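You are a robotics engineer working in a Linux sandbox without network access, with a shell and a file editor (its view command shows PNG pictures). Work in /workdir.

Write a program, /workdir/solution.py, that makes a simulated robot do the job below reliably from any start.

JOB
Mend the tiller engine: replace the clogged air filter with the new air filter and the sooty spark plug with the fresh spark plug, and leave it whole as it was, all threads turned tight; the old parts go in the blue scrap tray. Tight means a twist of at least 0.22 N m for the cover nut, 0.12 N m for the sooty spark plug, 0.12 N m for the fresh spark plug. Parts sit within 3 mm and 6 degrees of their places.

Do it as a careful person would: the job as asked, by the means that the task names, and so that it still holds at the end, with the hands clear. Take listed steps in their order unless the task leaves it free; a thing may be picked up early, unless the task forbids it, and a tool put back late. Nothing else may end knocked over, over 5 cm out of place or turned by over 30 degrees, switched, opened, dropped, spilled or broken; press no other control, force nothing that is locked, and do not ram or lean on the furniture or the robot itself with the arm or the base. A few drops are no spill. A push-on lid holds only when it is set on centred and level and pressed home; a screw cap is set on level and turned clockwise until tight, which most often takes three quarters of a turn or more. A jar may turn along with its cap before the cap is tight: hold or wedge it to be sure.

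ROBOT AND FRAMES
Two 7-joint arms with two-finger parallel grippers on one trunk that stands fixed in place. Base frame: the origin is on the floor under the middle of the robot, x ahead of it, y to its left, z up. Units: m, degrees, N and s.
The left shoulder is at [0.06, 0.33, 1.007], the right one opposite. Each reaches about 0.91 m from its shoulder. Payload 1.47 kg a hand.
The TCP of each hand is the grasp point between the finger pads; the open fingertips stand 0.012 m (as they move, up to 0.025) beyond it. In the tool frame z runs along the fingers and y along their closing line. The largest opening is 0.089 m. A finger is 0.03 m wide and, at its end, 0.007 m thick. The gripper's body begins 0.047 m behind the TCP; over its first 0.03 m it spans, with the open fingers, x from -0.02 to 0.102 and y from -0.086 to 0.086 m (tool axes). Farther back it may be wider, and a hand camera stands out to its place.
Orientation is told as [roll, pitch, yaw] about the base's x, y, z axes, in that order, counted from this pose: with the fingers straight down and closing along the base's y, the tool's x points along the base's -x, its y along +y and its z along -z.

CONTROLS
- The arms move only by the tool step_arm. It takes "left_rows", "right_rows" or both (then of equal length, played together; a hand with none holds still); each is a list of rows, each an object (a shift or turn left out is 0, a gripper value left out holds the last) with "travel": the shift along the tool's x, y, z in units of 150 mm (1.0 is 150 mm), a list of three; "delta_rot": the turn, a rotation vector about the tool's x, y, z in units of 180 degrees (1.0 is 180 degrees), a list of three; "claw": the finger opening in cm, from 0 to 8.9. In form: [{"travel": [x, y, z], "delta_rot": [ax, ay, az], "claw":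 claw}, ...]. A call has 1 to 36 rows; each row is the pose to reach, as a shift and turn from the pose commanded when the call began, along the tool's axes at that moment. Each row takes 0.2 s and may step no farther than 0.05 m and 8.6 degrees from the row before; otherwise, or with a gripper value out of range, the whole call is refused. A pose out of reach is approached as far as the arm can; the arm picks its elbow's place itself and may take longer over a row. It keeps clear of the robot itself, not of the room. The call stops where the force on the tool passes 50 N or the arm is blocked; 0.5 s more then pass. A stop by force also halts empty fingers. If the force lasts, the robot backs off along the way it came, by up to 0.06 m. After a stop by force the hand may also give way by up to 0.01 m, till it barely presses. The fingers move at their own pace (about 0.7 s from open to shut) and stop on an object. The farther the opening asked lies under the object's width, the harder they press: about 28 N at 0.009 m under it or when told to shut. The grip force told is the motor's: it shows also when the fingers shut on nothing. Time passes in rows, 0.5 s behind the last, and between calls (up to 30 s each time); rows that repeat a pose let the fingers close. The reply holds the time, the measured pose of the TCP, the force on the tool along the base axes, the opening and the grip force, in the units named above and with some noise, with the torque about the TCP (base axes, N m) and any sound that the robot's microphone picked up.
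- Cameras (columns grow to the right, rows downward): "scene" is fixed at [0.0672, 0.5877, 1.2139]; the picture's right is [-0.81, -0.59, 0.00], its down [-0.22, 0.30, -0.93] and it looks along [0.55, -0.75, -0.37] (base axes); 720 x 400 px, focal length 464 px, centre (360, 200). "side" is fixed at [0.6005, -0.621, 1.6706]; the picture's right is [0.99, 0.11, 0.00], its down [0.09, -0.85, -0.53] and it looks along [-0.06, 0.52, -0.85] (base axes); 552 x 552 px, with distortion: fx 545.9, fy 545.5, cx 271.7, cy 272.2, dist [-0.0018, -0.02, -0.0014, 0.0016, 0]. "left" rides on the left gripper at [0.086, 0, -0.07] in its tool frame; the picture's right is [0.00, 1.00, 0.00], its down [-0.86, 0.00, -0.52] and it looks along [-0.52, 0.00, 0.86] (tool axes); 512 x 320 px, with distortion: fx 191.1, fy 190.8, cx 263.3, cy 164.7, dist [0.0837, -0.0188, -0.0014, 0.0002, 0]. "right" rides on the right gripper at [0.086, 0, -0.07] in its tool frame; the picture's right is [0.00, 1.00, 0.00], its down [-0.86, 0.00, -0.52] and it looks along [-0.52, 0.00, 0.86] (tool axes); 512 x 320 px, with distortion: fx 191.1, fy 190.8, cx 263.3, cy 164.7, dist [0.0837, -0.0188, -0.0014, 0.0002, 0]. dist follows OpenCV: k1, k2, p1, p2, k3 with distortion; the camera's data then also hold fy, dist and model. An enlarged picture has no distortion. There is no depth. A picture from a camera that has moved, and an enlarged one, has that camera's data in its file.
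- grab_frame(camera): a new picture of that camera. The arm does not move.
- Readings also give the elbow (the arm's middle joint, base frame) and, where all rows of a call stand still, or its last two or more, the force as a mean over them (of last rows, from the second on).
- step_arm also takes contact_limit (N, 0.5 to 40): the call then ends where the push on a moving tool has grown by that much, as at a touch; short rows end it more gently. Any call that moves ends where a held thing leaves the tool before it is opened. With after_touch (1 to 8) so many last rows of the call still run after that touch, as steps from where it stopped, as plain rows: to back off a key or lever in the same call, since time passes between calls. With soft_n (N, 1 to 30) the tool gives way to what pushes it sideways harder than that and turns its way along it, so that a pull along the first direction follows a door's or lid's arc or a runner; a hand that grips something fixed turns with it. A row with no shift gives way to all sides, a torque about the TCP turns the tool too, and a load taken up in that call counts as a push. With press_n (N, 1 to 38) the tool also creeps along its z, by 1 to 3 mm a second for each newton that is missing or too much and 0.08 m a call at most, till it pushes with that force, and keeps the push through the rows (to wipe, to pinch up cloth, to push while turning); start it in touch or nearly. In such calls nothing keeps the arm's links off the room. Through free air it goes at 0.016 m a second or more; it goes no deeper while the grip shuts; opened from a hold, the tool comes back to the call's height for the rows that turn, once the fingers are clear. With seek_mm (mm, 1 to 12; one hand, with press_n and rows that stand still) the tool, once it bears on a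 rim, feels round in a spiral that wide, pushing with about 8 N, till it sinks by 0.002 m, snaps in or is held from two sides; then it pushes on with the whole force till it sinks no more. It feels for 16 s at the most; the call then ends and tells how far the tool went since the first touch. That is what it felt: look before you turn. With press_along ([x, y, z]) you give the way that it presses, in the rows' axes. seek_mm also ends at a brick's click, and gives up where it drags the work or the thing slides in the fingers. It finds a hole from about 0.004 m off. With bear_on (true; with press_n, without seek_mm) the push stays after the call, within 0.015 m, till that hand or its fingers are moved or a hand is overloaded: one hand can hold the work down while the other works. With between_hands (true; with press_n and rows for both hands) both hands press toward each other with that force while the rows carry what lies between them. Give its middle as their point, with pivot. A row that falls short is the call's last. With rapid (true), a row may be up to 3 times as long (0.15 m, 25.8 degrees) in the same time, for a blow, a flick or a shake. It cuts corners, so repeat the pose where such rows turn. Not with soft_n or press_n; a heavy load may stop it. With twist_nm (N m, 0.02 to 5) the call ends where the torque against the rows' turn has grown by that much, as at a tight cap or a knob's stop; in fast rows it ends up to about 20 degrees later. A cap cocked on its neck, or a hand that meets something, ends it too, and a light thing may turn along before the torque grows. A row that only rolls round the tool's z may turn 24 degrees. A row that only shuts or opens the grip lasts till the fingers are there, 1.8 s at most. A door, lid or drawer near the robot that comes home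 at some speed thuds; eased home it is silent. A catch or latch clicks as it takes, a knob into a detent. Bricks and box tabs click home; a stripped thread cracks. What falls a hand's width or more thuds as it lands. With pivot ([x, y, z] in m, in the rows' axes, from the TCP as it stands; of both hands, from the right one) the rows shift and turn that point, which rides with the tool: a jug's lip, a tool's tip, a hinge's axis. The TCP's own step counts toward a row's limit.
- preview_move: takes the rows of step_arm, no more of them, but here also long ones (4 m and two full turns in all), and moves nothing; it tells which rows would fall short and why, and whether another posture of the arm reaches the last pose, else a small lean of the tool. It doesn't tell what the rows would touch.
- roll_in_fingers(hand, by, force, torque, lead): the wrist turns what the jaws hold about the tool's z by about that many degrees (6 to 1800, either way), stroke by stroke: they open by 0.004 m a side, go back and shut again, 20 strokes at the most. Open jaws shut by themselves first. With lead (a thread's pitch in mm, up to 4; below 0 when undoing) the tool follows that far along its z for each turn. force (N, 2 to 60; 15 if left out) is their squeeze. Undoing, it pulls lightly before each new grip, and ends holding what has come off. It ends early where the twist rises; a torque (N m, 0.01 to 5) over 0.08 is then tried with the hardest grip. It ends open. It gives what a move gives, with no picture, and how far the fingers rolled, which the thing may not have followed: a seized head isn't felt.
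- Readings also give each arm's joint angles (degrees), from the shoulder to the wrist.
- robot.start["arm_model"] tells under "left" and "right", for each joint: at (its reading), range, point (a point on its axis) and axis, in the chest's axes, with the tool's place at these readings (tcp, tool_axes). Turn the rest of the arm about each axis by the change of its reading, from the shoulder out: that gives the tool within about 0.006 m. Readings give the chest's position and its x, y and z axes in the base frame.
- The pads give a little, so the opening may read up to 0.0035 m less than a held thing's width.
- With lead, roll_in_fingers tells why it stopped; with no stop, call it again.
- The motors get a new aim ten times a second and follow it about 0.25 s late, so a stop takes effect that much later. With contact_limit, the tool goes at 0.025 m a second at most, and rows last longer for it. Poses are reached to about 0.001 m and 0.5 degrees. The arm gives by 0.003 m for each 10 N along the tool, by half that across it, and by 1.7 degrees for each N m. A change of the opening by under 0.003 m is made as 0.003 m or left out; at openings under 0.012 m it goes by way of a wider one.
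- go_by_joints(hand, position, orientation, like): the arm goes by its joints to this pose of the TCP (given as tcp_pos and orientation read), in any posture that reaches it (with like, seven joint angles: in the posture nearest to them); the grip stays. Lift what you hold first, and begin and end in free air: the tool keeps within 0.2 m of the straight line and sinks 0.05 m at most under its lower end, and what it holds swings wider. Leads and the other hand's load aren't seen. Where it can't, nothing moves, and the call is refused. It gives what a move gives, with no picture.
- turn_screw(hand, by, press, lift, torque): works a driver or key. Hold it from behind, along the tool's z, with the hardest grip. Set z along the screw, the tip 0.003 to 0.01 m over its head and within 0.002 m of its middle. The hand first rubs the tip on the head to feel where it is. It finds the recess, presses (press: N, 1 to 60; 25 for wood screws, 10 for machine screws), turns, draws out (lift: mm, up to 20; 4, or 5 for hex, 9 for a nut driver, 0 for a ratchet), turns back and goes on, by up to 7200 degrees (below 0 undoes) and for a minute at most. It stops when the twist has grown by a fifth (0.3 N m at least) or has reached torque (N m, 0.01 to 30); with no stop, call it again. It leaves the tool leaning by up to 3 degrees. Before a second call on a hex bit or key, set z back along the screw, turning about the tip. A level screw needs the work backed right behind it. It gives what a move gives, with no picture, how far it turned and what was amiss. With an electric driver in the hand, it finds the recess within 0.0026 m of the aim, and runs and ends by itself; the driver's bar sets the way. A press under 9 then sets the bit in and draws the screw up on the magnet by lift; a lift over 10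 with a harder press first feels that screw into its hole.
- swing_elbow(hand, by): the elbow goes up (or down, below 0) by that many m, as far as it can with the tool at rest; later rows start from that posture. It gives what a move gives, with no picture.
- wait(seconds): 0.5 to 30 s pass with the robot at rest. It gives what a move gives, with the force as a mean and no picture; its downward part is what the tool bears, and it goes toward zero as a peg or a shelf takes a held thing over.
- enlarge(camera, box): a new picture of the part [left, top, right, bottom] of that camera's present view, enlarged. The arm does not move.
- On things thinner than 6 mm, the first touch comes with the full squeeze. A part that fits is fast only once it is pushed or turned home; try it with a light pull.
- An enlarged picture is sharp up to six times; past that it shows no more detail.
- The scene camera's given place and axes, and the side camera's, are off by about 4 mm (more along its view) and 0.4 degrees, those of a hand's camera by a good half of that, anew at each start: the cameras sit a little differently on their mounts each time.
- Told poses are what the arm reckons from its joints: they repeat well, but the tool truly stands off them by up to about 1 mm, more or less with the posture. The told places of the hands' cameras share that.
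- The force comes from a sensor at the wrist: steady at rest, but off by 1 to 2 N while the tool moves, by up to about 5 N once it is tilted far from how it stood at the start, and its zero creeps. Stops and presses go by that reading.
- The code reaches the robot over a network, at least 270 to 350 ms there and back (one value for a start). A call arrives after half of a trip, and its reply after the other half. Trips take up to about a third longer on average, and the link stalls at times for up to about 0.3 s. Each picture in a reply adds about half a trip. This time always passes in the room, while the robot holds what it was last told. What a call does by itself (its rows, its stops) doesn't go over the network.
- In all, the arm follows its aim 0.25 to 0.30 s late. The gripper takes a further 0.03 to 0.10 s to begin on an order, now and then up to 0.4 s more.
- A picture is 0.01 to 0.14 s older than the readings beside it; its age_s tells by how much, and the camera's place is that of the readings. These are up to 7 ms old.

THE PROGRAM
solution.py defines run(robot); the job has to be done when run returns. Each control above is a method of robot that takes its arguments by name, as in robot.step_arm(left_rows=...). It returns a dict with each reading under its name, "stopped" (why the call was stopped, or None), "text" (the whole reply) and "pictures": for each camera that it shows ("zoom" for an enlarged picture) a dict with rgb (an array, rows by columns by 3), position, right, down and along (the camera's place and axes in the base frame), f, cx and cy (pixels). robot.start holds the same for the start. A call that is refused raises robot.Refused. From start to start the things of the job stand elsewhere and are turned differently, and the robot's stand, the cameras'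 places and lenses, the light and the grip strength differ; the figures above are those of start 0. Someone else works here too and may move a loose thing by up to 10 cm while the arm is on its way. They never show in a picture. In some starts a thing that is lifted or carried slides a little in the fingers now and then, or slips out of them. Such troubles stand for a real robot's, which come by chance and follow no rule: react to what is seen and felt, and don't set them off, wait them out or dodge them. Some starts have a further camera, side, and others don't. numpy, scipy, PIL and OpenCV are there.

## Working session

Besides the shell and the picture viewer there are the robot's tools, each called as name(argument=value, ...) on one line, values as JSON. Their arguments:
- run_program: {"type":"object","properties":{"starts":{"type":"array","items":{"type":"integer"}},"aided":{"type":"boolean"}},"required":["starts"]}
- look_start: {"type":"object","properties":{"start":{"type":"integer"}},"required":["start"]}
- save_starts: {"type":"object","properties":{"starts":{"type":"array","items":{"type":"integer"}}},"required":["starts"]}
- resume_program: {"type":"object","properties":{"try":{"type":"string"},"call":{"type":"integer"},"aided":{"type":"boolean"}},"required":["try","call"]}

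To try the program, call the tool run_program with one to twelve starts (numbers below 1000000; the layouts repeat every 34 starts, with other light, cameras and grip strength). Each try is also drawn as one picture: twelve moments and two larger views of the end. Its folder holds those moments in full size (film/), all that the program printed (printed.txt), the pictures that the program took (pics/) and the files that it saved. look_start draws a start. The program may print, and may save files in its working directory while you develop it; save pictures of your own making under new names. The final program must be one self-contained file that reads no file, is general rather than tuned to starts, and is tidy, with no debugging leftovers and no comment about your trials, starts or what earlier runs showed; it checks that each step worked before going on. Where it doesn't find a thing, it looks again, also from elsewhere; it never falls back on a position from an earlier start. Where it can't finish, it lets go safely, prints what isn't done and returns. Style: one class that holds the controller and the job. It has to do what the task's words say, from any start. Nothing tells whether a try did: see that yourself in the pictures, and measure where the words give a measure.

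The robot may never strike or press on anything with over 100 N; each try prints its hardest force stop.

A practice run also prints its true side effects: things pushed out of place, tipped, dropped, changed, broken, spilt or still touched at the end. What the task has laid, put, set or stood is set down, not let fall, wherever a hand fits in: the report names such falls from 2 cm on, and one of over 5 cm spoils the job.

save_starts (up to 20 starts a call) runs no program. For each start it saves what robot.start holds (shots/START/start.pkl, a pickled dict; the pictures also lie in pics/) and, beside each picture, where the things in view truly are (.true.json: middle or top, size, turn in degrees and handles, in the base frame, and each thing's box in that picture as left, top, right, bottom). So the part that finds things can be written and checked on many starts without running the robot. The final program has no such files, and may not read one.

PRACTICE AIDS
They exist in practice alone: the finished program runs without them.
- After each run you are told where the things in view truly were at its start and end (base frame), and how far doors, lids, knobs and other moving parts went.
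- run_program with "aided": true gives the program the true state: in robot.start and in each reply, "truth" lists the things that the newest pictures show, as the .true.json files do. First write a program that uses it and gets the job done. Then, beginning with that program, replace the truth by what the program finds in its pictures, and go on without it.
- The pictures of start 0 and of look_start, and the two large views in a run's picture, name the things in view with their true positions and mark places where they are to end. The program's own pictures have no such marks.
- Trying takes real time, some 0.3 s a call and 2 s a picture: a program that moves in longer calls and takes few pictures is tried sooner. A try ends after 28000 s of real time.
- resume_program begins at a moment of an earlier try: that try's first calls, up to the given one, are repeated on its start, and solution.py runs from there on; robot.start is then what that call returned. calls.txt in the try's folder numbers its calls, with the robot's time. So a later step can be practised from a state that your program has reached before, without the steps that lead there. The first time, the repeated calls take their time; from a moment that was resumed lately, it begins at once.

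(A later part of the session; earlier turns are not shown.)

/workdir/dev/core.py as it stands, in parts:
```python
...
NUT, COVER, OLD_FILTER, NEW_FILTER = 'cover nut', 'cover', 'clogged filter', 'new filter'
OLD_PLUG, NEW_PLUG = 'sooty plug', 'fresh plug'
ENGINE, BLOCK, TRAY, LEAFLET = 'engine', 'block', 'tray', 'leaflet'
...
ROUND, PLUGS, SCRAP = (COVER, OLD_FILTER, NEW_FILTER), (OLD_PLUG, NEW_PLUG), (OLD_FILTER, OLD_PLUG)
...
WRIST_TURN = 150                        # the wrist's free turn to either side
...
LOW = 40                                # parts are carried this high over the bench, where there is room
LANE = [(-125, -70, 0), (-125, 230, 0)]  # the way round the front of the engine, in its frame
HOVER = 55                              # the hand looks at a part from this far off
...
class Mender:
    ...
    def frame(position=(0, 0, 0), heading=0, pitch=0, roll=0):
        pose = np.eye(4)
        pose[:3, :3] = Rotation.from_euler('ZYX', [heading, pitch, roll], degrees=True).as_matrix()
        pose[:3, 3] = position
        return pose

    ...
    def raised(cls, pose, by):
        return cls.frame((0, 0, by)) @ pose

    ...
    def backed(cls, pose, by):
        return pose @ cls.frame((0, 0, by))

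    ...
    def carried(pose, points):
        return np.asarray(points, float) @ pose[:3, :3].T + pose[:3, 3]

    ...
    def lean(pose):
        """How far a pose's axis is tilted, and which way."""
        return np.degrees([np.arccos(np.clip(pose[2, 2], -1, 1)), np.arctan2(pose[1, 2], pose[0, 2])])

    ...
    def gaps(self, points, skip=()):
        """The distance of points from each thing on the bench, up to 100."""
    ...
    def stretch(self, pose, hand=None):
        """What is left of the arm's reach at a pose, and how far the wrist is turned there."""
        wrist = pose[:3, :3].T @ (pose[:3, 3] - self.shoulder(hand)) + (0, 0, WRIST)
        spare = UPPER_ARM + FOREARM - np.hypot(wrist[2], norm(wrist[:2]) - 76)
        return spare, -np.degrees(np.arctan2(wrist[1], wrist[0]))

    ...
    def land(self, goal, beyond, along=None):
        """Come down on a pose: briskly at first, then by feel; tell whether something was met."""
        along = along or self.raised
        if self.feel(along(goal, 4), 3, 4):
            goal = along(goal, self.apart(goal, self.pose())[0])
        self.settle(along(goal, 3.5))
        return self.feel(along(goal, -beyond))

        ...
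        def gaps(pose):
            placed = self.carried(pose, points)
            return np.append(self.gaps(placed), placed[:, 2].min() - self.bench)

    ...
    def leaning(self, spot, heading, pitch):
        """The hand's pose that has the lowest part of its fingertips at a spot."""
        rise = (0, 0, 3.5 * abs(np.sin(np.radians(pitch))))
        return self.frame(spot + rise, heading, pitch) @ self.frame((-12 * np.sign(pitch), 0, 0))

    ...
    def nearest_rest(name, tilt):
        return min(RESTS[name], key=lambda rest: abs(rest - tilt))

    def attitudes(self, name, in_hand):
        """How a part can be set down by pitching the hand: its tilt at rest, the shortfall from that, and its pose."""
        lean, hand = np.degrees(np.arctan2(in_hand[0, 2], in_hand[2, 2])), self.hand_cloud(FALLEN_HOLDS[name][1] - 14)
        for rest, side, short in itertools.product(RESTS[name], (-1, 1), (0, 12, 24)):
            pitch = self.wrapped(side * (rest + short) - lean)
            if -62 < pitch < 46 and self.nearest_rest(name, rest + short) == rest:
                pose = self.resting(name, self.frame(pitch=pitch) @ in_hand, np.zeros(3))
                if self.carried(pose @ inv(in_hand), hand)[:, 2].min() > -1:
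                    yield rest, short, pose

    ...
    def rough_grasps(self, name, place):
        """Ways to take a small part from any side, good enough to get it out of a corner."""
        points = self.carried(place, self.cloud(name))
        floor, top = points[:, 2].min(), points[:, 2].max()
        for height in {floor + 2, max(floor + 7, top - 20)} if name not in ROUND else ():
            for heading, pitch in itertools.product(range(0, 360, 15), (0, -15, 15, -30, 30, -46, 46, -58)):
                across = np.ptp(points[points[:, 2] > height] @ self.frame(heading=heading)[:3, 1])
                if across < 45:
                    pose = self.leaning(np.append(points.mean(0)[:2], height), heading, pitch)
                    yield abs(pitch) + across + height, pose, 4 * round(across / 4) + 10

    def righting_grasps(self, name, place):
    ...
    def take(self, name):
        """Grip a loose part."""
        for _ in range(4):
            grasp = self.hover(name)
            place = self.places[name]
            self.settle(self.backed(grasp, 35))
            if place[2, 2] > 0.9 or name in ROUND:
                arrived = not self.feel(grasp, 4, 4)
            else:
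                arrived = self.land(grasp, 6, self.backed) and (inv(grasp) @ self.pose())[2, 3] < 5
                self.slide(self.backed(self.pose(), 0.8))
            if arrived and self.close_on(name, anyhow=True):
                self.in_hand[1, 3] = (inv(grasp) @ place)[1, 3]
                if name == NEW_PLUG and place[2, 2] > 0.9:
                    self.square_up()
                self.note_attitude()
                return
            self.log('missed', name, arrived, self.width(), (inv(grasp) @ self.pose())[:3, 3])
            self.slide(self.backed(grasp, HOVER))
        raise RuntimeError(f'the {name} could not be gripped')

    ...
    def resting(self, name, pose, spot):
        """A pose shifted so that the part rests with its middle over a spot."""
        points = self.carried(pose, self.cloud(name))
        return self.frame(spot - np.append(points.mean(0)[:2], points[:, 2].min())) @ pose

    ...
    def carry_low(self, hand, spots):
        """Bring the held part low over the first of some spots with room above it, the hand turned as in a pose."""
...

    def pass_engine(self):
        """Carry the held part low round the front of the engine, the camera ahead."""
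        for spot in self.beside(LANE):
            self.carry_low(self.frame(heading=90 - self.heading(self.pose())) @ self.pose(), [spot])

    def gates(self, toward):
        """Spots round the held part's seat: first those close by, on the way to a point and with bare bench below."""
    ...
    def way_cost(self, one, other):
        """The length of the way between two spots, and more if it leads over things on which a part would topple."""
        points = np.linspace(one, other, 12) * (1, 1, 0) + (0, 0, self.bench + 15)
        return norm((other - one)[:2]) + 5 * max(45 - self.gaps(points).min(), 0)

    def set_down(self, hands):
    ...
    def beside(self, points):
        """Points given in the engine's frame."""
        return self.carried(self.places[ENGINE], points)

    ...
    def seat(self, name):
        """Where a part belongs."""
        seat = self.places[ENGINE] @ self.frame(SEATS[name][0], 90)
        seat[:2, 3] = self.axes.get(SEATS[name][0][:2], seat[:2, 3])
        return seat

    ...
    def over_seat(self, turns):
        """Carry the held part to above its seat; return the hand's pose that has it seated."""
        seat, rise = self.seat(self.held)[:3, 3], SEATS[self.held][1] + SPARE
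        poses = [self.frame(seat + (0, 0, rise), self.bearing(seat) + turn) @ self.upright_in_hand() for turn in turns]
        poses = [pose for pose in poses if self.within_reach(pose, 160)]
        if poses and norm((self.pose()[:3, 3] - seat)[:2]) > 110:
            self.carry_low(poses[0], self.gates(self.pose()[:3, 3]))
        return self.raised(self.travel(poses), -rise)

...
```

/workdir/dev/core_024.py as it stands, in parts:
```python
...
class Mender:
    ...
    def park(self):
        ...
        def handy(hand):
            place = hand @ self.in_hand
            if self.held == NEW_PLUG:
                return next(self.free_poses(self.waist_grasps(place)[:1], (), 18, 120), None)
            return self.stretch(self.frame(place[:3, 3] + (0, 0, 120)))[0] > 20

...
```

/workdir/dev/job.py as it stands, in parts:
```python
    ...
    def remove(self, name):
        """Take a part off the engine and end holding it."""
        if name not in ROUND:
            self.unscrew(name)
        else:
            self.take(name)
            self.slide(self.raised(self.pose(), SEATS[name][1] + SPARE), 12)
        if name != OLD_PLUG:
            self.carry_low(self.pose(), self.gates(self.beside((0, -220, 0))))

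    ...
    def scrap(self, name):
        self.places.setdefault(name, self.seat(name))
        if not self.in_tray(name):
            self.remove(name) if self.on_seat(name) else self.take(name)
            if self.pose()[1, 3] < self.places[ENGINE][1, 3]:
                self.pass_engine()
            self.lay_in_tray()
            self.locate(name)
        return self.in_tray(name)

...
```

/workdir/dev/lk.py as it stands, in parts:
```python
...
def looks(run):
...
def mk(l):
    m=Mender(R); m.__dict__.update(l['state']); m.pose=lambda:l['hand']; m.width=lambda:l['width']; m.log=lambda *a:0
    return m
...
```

View /workdir/dev/m1.png

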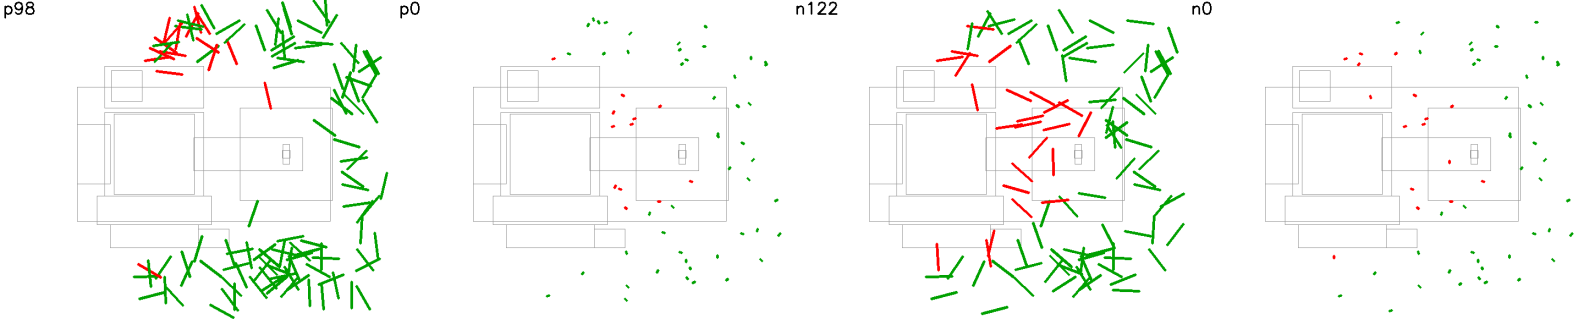

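```bash
cd /workdir/dev; python - <<'E'
c=open('core.py').read()
def rep(s,a,b):
    assert s.count(a)==1,(s.count(a),a); return s.replace(a,b)
c=rep(c,'''        for height in {floor + 2, max(floor + 7, top - 20)} if name not in ROUND else ():
            for heading, pitch in itertools.product(range(0, 360, 15), (0, -15, 15, -30, 30, -46, 46, -58)):
                across = np.ptp(points[points[:, 2] > height] @ self.frame(heading=heading)[:3, 1])
                if across < 45:
                    pose = self.leaning(np.append(points.mean(0)[:2], height), heading, pitch)
                    yield abs(pitch) + across + height, pose, 4 * round(across / 4) + 10
''','''        for height, heading in itertools.product((floor + 2, max(floor + 7, top - 20)), range(0, 360, 15)):
            across = np.ptp(points[points[:, 2] > height] @ self.frame(heading=heading)[:3, 1])
            for pitch in (0, -15, 15, -30, 30, -46, 46, -58) if across < 42 else ():
                pose = self.leaning(np.append(points.mean(0)[:2], height), heading, pitch)
                yield abs(pitch) + across + 2 * height, pose, 4 * round(across / 4) + 10
''')
c=rep(c,'''            if -62 < pitch < 46 and self.nearest_rest(name, rest + short) == rest:
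                pose = self.resting(name, self.frame(pitch=pitch) @ in_hand, np.zeros(3))
''','''            pitched = self.frame(pitch=pitch) @ in_hand
            if -62 < pitch < 46 and self.nearest_rest(name, self.lean(pitched)[0]) == rest:
                pose = self.resting(name, pitched, np.zeros(3))
''')
c=rep(c,'''                arrived = self.land(grasp, 6, self.backed) and (inv(grasp) @ self.pose())[2, 3] < 5
''','''                self.land(grasp, 6, self.backed)
                arrived = (inv(grasp) @ self.pose())[2, 3] < 5
''')
c=rep(c,'''        points = np.linspace(one, other, 12) * (1, 1, 0) + (0, 0, self.bench + 15)
        return norm((other - one)[:2]) + 5 * max(45 - self.gaps(points).min(), 0)
''','''        points = [(x, y, self.bench + height) for x, y, _ in np.linspace(one, other, 12) for height in (15, 90)]
        return norm((other - one)[:2]) + 5 * max(45 - self.gaps(points).min(), 0)
''')
open('core.py','w').write(c)
E
cat m_slip.py; cat > t17.py <<'E'
from lk import *
for run in ('036_start136','036_start133','036_start128','036_start132','034_start107','035_start122'):
    l=[l for l in looks(run) if l['name']==NEW_PLUG and l['pose'][2,2]>0.9 and l['pose'][2,3]>750][0]; m=mk(l); m.reading={'chest position':[0,0,1.007]}
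    m.held=NEW_PLUG; m.places.pop(NEW_PLUG)
    g=m.gates(l['pose'][:3,3]); print(run,[m.carried(inv(m.places[ENGINE]),s)[:2].round().astype(int).tolist() for s in g[:9]])
E
python t17.py; grep -h " low fresh" ../runs/03[456]_*/log.txt | cut -d' ' -f6- | sort | uniq -c | sort -rn | head -20
```

```text
def MAIN(m):
    import random
    rng = random.Random(int(m.robot.start['pictures']['right']['rgb'].sum()))
    armed = {'n': 0}
    follow = Dev.follow
    def slipping(s, poses):
        if s.held and armed['n'] > 0:
            last = s.pose()
            for k, pose in enumerate(poses[:34]):
                armed['left'] -= s.apart(last, pose)[0]; last = pose
                if armed['left'] < 0:
                    armed['n'] -= 1; armed['left'] = rng.uniform(30, 1100)
                    rows = s.rows(poses[:k + 1])
                    for row in rows[s.hand + '_rows'][k:]: row['claw'] = min(s.width() + 12, 89) / 10
                    s.reading = s.robot.step_arm(**rows); name, s.held = s.held, None
                    s.claw = rows[s.hand + '_rows'][-1]['claw'] * 10
                    raise InterruptedError(name)
        follow(s, poses)
    Dev.follow = slipping
    do = Dev.do
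    def armed_do(s, step, name):
        armed.update(n=1, left=rng.uniform(30, 480) + (rng.random() < 0.5) * 500 * (name == NEW_PLUG))
        try: do(s, step, name)
        finally: armed['n'] = 0
    Dev.do = armed_do
    m.work()
036_start136 [[123, 85], [128, 117], [121, 49], [116, 118], [135, 82], [124, 150], [112, 88], [131, 42], [140, 117]]
036_start133 [[123, 87], [128, 119], [121, 50], [116, 119], [135, 83], [124, 152], [112, 90], [131, 44], [140, 119]]
036_start128 [[124, 86], [128, 118], [121, 49], [116, 118], [135, 82], [112, 89], [131, 43], [125, 151], [111, 55]]
036_start132 [[123, 87], [127, 119], [120, 50], [115, 119], [134, 83], [123, 152], [111, 90], [130, 44], [139, 119]]
034_start107 [[127, 118], [123, 150], [115, 118], [110, 88], [122, 85], [109, 55], [134, 153], [111, 147], [103, 118]]
035_start122 [[123, 87], [128, 119], [120, 50], [116, 119], [135, 83], [124, 152], [112, 90], [131, 44], [140, 119]]
     13 [-119.   52.    0.] 75
      5 [-119.   53.    0.] 75
      4 [-118.   53.    0.] 75
      3 [-120.   53.    0.] 75
      3 [-118.   52.    0.] 75
      2 [123.  85.   0.] 150
      1 [147. 158.   0.] 150
      1 [123.  87.   0.] 150
      1 [121.  50.   0.] 125
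      1 [-128.   49.    0.] 75
      1 [-120.   52.    0.] 75
      1 [-120.   51.    0.] 75
      1 [-119.   54.    0.] 75
      1 [-118.   51.    0.] 75
```

```bash
cd /workdir/dev; python - <<'E'
c=open('core.py').read()
def rep(s,a,b):
    assert s.count(a)==1,(s.count(a),a); return s.replace(a,b)
c=rep(c,'''        if poses and norm((self.pose()[:3, 3] - seat)[:2]) > 110:
            self.carry_low(poses[0], self.gates(self.pose()[:3, 3]))
''','''        if poses and self.held == NEW_PLUG and self.pose()[1, 3] < self.beside(LANE[0])[1]:
            self.carry_low(poses[0], self.beside(LANE[:1]))
        if poses and norm((self.pose()[:3, 3] - seat)[:2]) > 110:
            self.carry_low(poses[0], self.gates(self.pose()[:3, 3]))
''')
c=rep(c,"LANE = [(-125, -70, 0), (-125, 230, 0)]  #","LANE = [(-115, -70, 0), (-125, 230, 0)]  #")
open('core.py','w').write(c)
E
cat > t17.py <<'E'
from lk import *
class Rb:
    def preview_move(s,**k): return {'text':'every row is in reach'}
def sim(m,hand,w):
    st={'p':hand}; m.pose=lambda:st['p']; m.width=lambda:w; m.robot=Rb(); m.claw=0; E=inv(m.places[ENGINE])
    def follow(poses):
        P=np.array([(E@p@m.in_hand)[:3,3] for p in [st['p'],*poses]]); st['p']=poses[-1]
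        print('   leg to',P[-1].round(),'top',P[:,2].max().round(),'len',norm(np.diff(P,axis=0),axis=1).sum().round(),'rows',len(poses))
    m.follow=follow
if __name__=='__main__':
  for run in ('036_start136','036_start133','036_start128','036_start132','034_start107','036_start129'):
    l=[l for l in looks(run) if l['name']==NEW_PLUG and l['pose'][2,2]>0.9 and l['pose'][2,3]>750][0]; m=mk(l); m.reading={'chest position':[0,0,1.007]}
    g=m.backed(l['hand'],-HOVER); m.held=NEW_PLUG; m.in_hand=inv(g)@m.places.pop(NEW_PLUG); sim(m,g,21); print(run, m.stretch(g)[1].round())
    m.over_seat((WRIST_TURN,120,90,60))
  for run in ('036_start136','036_start133','036_start128','036_start132','034_start107','036_start129'):
    l=[l for l in looks(run) if l['name']==OLD_FILTER][0]; m=mk(l); m.reading={'chest position':[0,0,1.007]}
    g=m.backed(l['hand'],-HOVER); m.held=OLD_FILTER; m.in_hand=inv(g)@m.places.pop(OLD_FILTER); sim(m,m.raised(g,87),55); print(run)
    m.carry_low(m.pose(), m.gates(m.beside((0, -220, 0)))); m.pass_engine()
E
OMP_NUM_THREADS=1 python t17.py
```

```text
036_start136 30.0
   leg to [-115.  -70.   40.] top 90.0 len 217.0 rows 25
   leg to [-129.   46.   40.] top 40.0 len 117.0 rows 4
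   leg to [  2. 119. 145.] top 145.0 len 255.0 rows 9
036_start133 30.0
   leg to [121.  50.  40.] top 165.0 len 530.0 rows 29
   leg to [  2. 121. 145.] top 145.0 len 243.0 rows 8
036_start128 30.0
   leg to [-115.  -70.   40.] top 90.0 len 217.0 rows 24
   leg to [-128.   47.   40.] top 40.0 len 117.0 rows 4
   leg to [  2. 120. 145.] top 145.0 len 255.0 rows 9
036_start132 30.0
   leg to [147. 158.  40.] top 190.0 len 681.0 rows 31
   leg to [  1. 121. 145.] top 170.0 len 305.0 rows 10
034_start107 30.0
   leg to [-115.  -70.   40.] top 90.0 len 218.0 rows 25
   leg to [-130.   46.   40.] top 40.0 len 117.0 rows 4
   leg to [  1. 119. 145.] top 145.0 len 255.0 rows 9
036_start129 30.0
   leg to [-115.  -70.   40.] top 90.0 len 217.0 rows 24
   leg to [-130.   46.   40.] top 40.0 len 117.0 rows 4
   leg to [  1. 120. 145.] top 145.0 len 255.0 rows 9
036_start136
   leg to [  25. -100.   40.] top 204.0 len 291.0 rows 9
   leg to [-115.  -70.   40.] top 90.0 len 243.0 rows 14
   leg to [-125.  230.   40.] top 140.0 len 500.0 rows 15
036_start133
   leg to [110. -30.  40.] top 204.0 len 303.0 rows 10
   leg to [-115.  -70.   40.] top 165.0 len 479.0 rows 20
   leg to [-125.  230.   40.] top 140.0 len 500.0 rows 15
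036_start128
   leg to [122. -35.  40.] top 204.0 len 300.0 rows 10
   leg to [-115.  -70.   40.] top 165.0 len 483.0 rows 18
   leg to [-125.  230.   40.] top 140.0 len 500.0 rows 15
036_start132
   leg to [  -1. -101.   40.] top 204.0 len 291.0 rows 9
   leg to [-115.  -70.   40.] top 90.0 len 218.0 rows 18
   leg to [-125.  230.   40.] top 140.0 len 500.0 rows 15
034_start107
   leg to [  67. -121.   40.] top 204.0 len 316.0 rows 10
   leg to [-125.  230.   40.] top 190.0 len 689.0 rows 22
036_start129
   leg to [  55. -100.   40.] top 204.0 len 303.0 rows 10
   leg to [-115.  -70.   40.] top 90.0 len 273.0 rows 12
   leg to [-125.  230.   40.] top 140.0 len 500.0 rows 15
```

```bash
cd /workdir/dev; python - <<'E'
c=open('core.py').read(); j=open('job.py').read()
def rep(s,a,b):
    assert s.count(a)==1,(s.count(a),a); return s.replace(a,b)
c=rep(c,'''        if poses and self.held == NEW_PLUG and self.pose()[1, 3] < self.beside(LANE[0])[1]:
            self.carry_low(poses[0], self.beside(LANE[:1]))
''','''        if self.held == NEW_PLUG:
            self.pass_engine(LANE[:1])
''')
c=rep(c,"LANE = [(-115, -70, 0), (-125, 230, 0)]  # the way round the front of the engine, in its frame\n",
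 "LANE = [(-112, -70, 0), (-131, 46, 0), (-131, 230, 0)]    # the way along the front of the engine, in its frame\n")
c=rep(c,'''    def pass_engine(self):
        """Carry the held part low round the front of the engine, the camera ahead."""
        for spot in self.beside(LANE):
            self.carry_low(self.frame(heading=90 - self.heading(self.pose())) @ self.pose(), [spot])
''','''    def pass_engine(self, lane):
        """Carry the held part low along the front of the engine, the camera ahead."""
        for spot in self.beside(lane):
            if self.pose()[1, 3] < spot[1] + 20:
                self.carry_low(self.frame(heading=90 - self.heading(self.pose())) @ self.pose(), [spot])
''')
j=rep(j,"self.gates(self.beside((0, -220, 0))))","self.gates(self.beside(LANE[0] if name == OLD_FILTER else (0, -220, 0))))")
j=rep(j,'''            if self.pose()[1, 3] < self.places[ENGINE][1, 3]:
                self.pass_engine()
''','''            if self.pose()[1, 3] < self.seat(OLD_PLUG)[1, 3] - 30:
                self.pass_engine(LANE)
''')
open('core.py','w').write(c); open('job.py','w').write(j)
E
cat > t18.py <<'E'
from t17 import *
import io,contextlib
for d in sorted(glob.glob('/workdir/runs/03[56]_*'))[int(sys.argv[1])::2]:
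    run=os.path.basename(d); L=looks(run); out=io.StringIO()
    with contextlib.redirect_stdout(out):
        l=[l for l in L if l['name']==OLD_FILTER][0]; m=mk(l); m.reading={'chest position':[0,0,1.007]}
        g=m.backed(l['hand'],-HOVER); m.held=OLD_FILTER; m.in_hand=inv(g)@m.places.pop(OLD_FILTER); sim(m,m.raised(g,87),55)
        m.carry_low(m.pose(), m.gates(m.beside(LANE[0]))); m.pass_engine(LANE)
        ls=[l for l in L if l['name']==NEW_PLUG and l['pose'][2,2]>0.9 and l['pose'][2,3]>750]
        if ls:
            print('|'); l=ls[0]; m=mk(l); m.reading={'chest position':[0,0,1.007]}
            g=m.backed(l['hand'],-HOVER); m.held=NEW_PLUG; m.in_hand=inv(g)@m.places.pop(NEW_PLUG); sim(m,g,21); m.over_seat((WRIST_TURN,120,90,60))
    import re
    print(run[9:],re.sub(r'\s+',' ',re.sub(r'leg to|\.0?| len \S+ rows \d+|top','',out.getvalue())).replace(' 40]',']').replace('[ ','['))
E
export OMP_NUM_THREADS=1; python t18.py 0 > /tmp/a0 & python t18.py 1 > /tmp/a1; wait; sort /tmp/a0 /tmp/a1
```

```text
116  [28 -98] 204 [-112 -70] 90 [-131 230] 140 | [-112 -70] 90 [-128 45] 65 [1 120 145] 145 
117  [25 -99] 204 [-112 -70] 90 [-131 230] 140 | [-112 -70] 115 [-130 46] 65 [1 120 145] 145 
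118  [-46 -76] 204 [-112 -70] 90 [-131 230] 140 | [-112 -70] 90 [-129 48] 65 [2 121 145] 145 
119  [-120 -68] 204 [-112 -70] 40 [-131 230] 140 | [-112 -70] 90 [-130 46] 65 [1 119 145] 145 
120  [121 -33] 204 [-131 230] 215 | [-112 -70] 90 [-130 45] 65 [-0 120 145] 145 
121  [121 -35] 204 [-131 230] 215 | [-112 -70] 115 [-130 46] 65 [1 120 145] 145 
122  [-122 -30] 204 [-131 230] 115 | [-112 -70] 115 [-129 48] 65 [2 121 145] 145 
123  [26 -99] 204 [-112 -70] 90 [-131 230] 140 
124  [26 -99] 204 [-112 -70] 90 [-131 230] 140 | [-112 -70] 90 [-129 47] 65 [2 120 145] 145 
125  [50 -89] 204 [-112 -70] 115 [-131 230] 140 | [-112 -70] 90 [-130 47] 65 [1 120 145] 145 
126  [24 -98] 204 [-112 -70] 90 [-131 230] 140 | [-112 -70] 115 [-130 47] 65 [1 121 145] 145 
127  [-120 -68] 204 [-112 -70] 40 [-131 230] 140 | [-112 -70] 115 [-129 46] 65 [2 119 145] 145 
128  [-120 -68] 204 [-112 -70] 40 [-131 230] 140 | [-112 -70] 115 [-128 47] 65 [2 120 145] 145 
129  [25 -99] 204 [-112 -70] 90 [-131 230] 140 | [-112 -70] 115 [-130 46] 65 [1 120 145] 145 
130  [24 -99] 204 [-131 230] 190 | [-112 -70] 90 [-130 47] 65 [1 120 145] 145 
131  [-120 -68] 204 [-112 -70] 40 [-131 230] 140 | [-112 -70] 115 [-129 46] 65 [2 120 145] 145 
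132  [-122 -30] 204 [-131 230] 115 | [-112 -70] 90 [-129 47] 65 [1 121 145] 145 
133  [-120 -66] 204 [-112 -70] 40 [-131 230] 140 | [-112 -70] 115 [-129 48] 65 [2 121 145] 145 
134  [-45 -78] 204 [-112 -70] 90 [-131 230] 140 | [-112 -70] 115 [-129 46] 65 [2 119 145] 145 
135  [24 -99] 204 [-112 -70] 90 [-131 230] 140 | [-112 -70] 90 [-128 49] 65 [4 120 145] 145 
136  [25 -100] 204 [-112 -70] 90 [-131 230] 140 | [-112 -70] 90 [-129 46] 65 [2 119 145] 145 
137  [-123 -31] 204 [-131 230] 115 | [-112 -70] 90 [-130 46] 65 [1 120 145] 145 
138  [25 -98] 204 [-112 -70] 90 [-131 230] 140 | [-112 -70] 90 [-129 47] 65 [2 121 145] 145 
139  [25 -98] 204 [-112 -70] 90 [-131 230] 140 | [-112 -70] 90 [-129 48] 65 [2 121 145] 145 
```

```bash
cd /workdir; ls; ls dev | head -100; wc -l dev/core.py dev/eye.py dev/job.py
```

```text
dev
pics
runs
shots
solution.py
start0
aided.py
base.py
build.py
c1.py
core.py
core_019.py
core_024.py
core_027.py
core_030.py
core_033.py
core_036.py
data.py
devrun.py
e1.py
e10.py
e11.py
e12.py
e13.py
e14.py
e2.py
e3.py
e4.py
e5.py
e6.py
e7.py
e8.py
e9.py
eye.py
eye_036.py
final_033.py
g1.py
g2.py
job.py
job_033.py
job_036.py
lk.py
m1.png
m2.png
m_block.py
m_slip.py
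m_slip2.py
m_survey.py
m_x.py
mont.py
o1.py
p1.py
p2.py
p3.py
p4.py
p5.py
p6.py
p7.py
p8.py
p9.py
summ.py
summ2.py
summ3.py
t1.py
t10.py
t11.py
t12.py
t13.py
t14.py
t15.py
t16.py
t17.py
t18.py
t2.py
t3.py
t4.py
t5.py
t6.py
t7.py
t7s.py
t8.py
t9.py
tile.py
tl.sh
util.py
v1.py
v10.py
v2.py
v2p.py
v2s.py
v3.py
v4.py
v5.py
v6.py
v7.py
v8.py
v9.py
vis.py
  989 dev/core.py
  174 dev/eye.py
  294 dev/job.py
 1457 total
```

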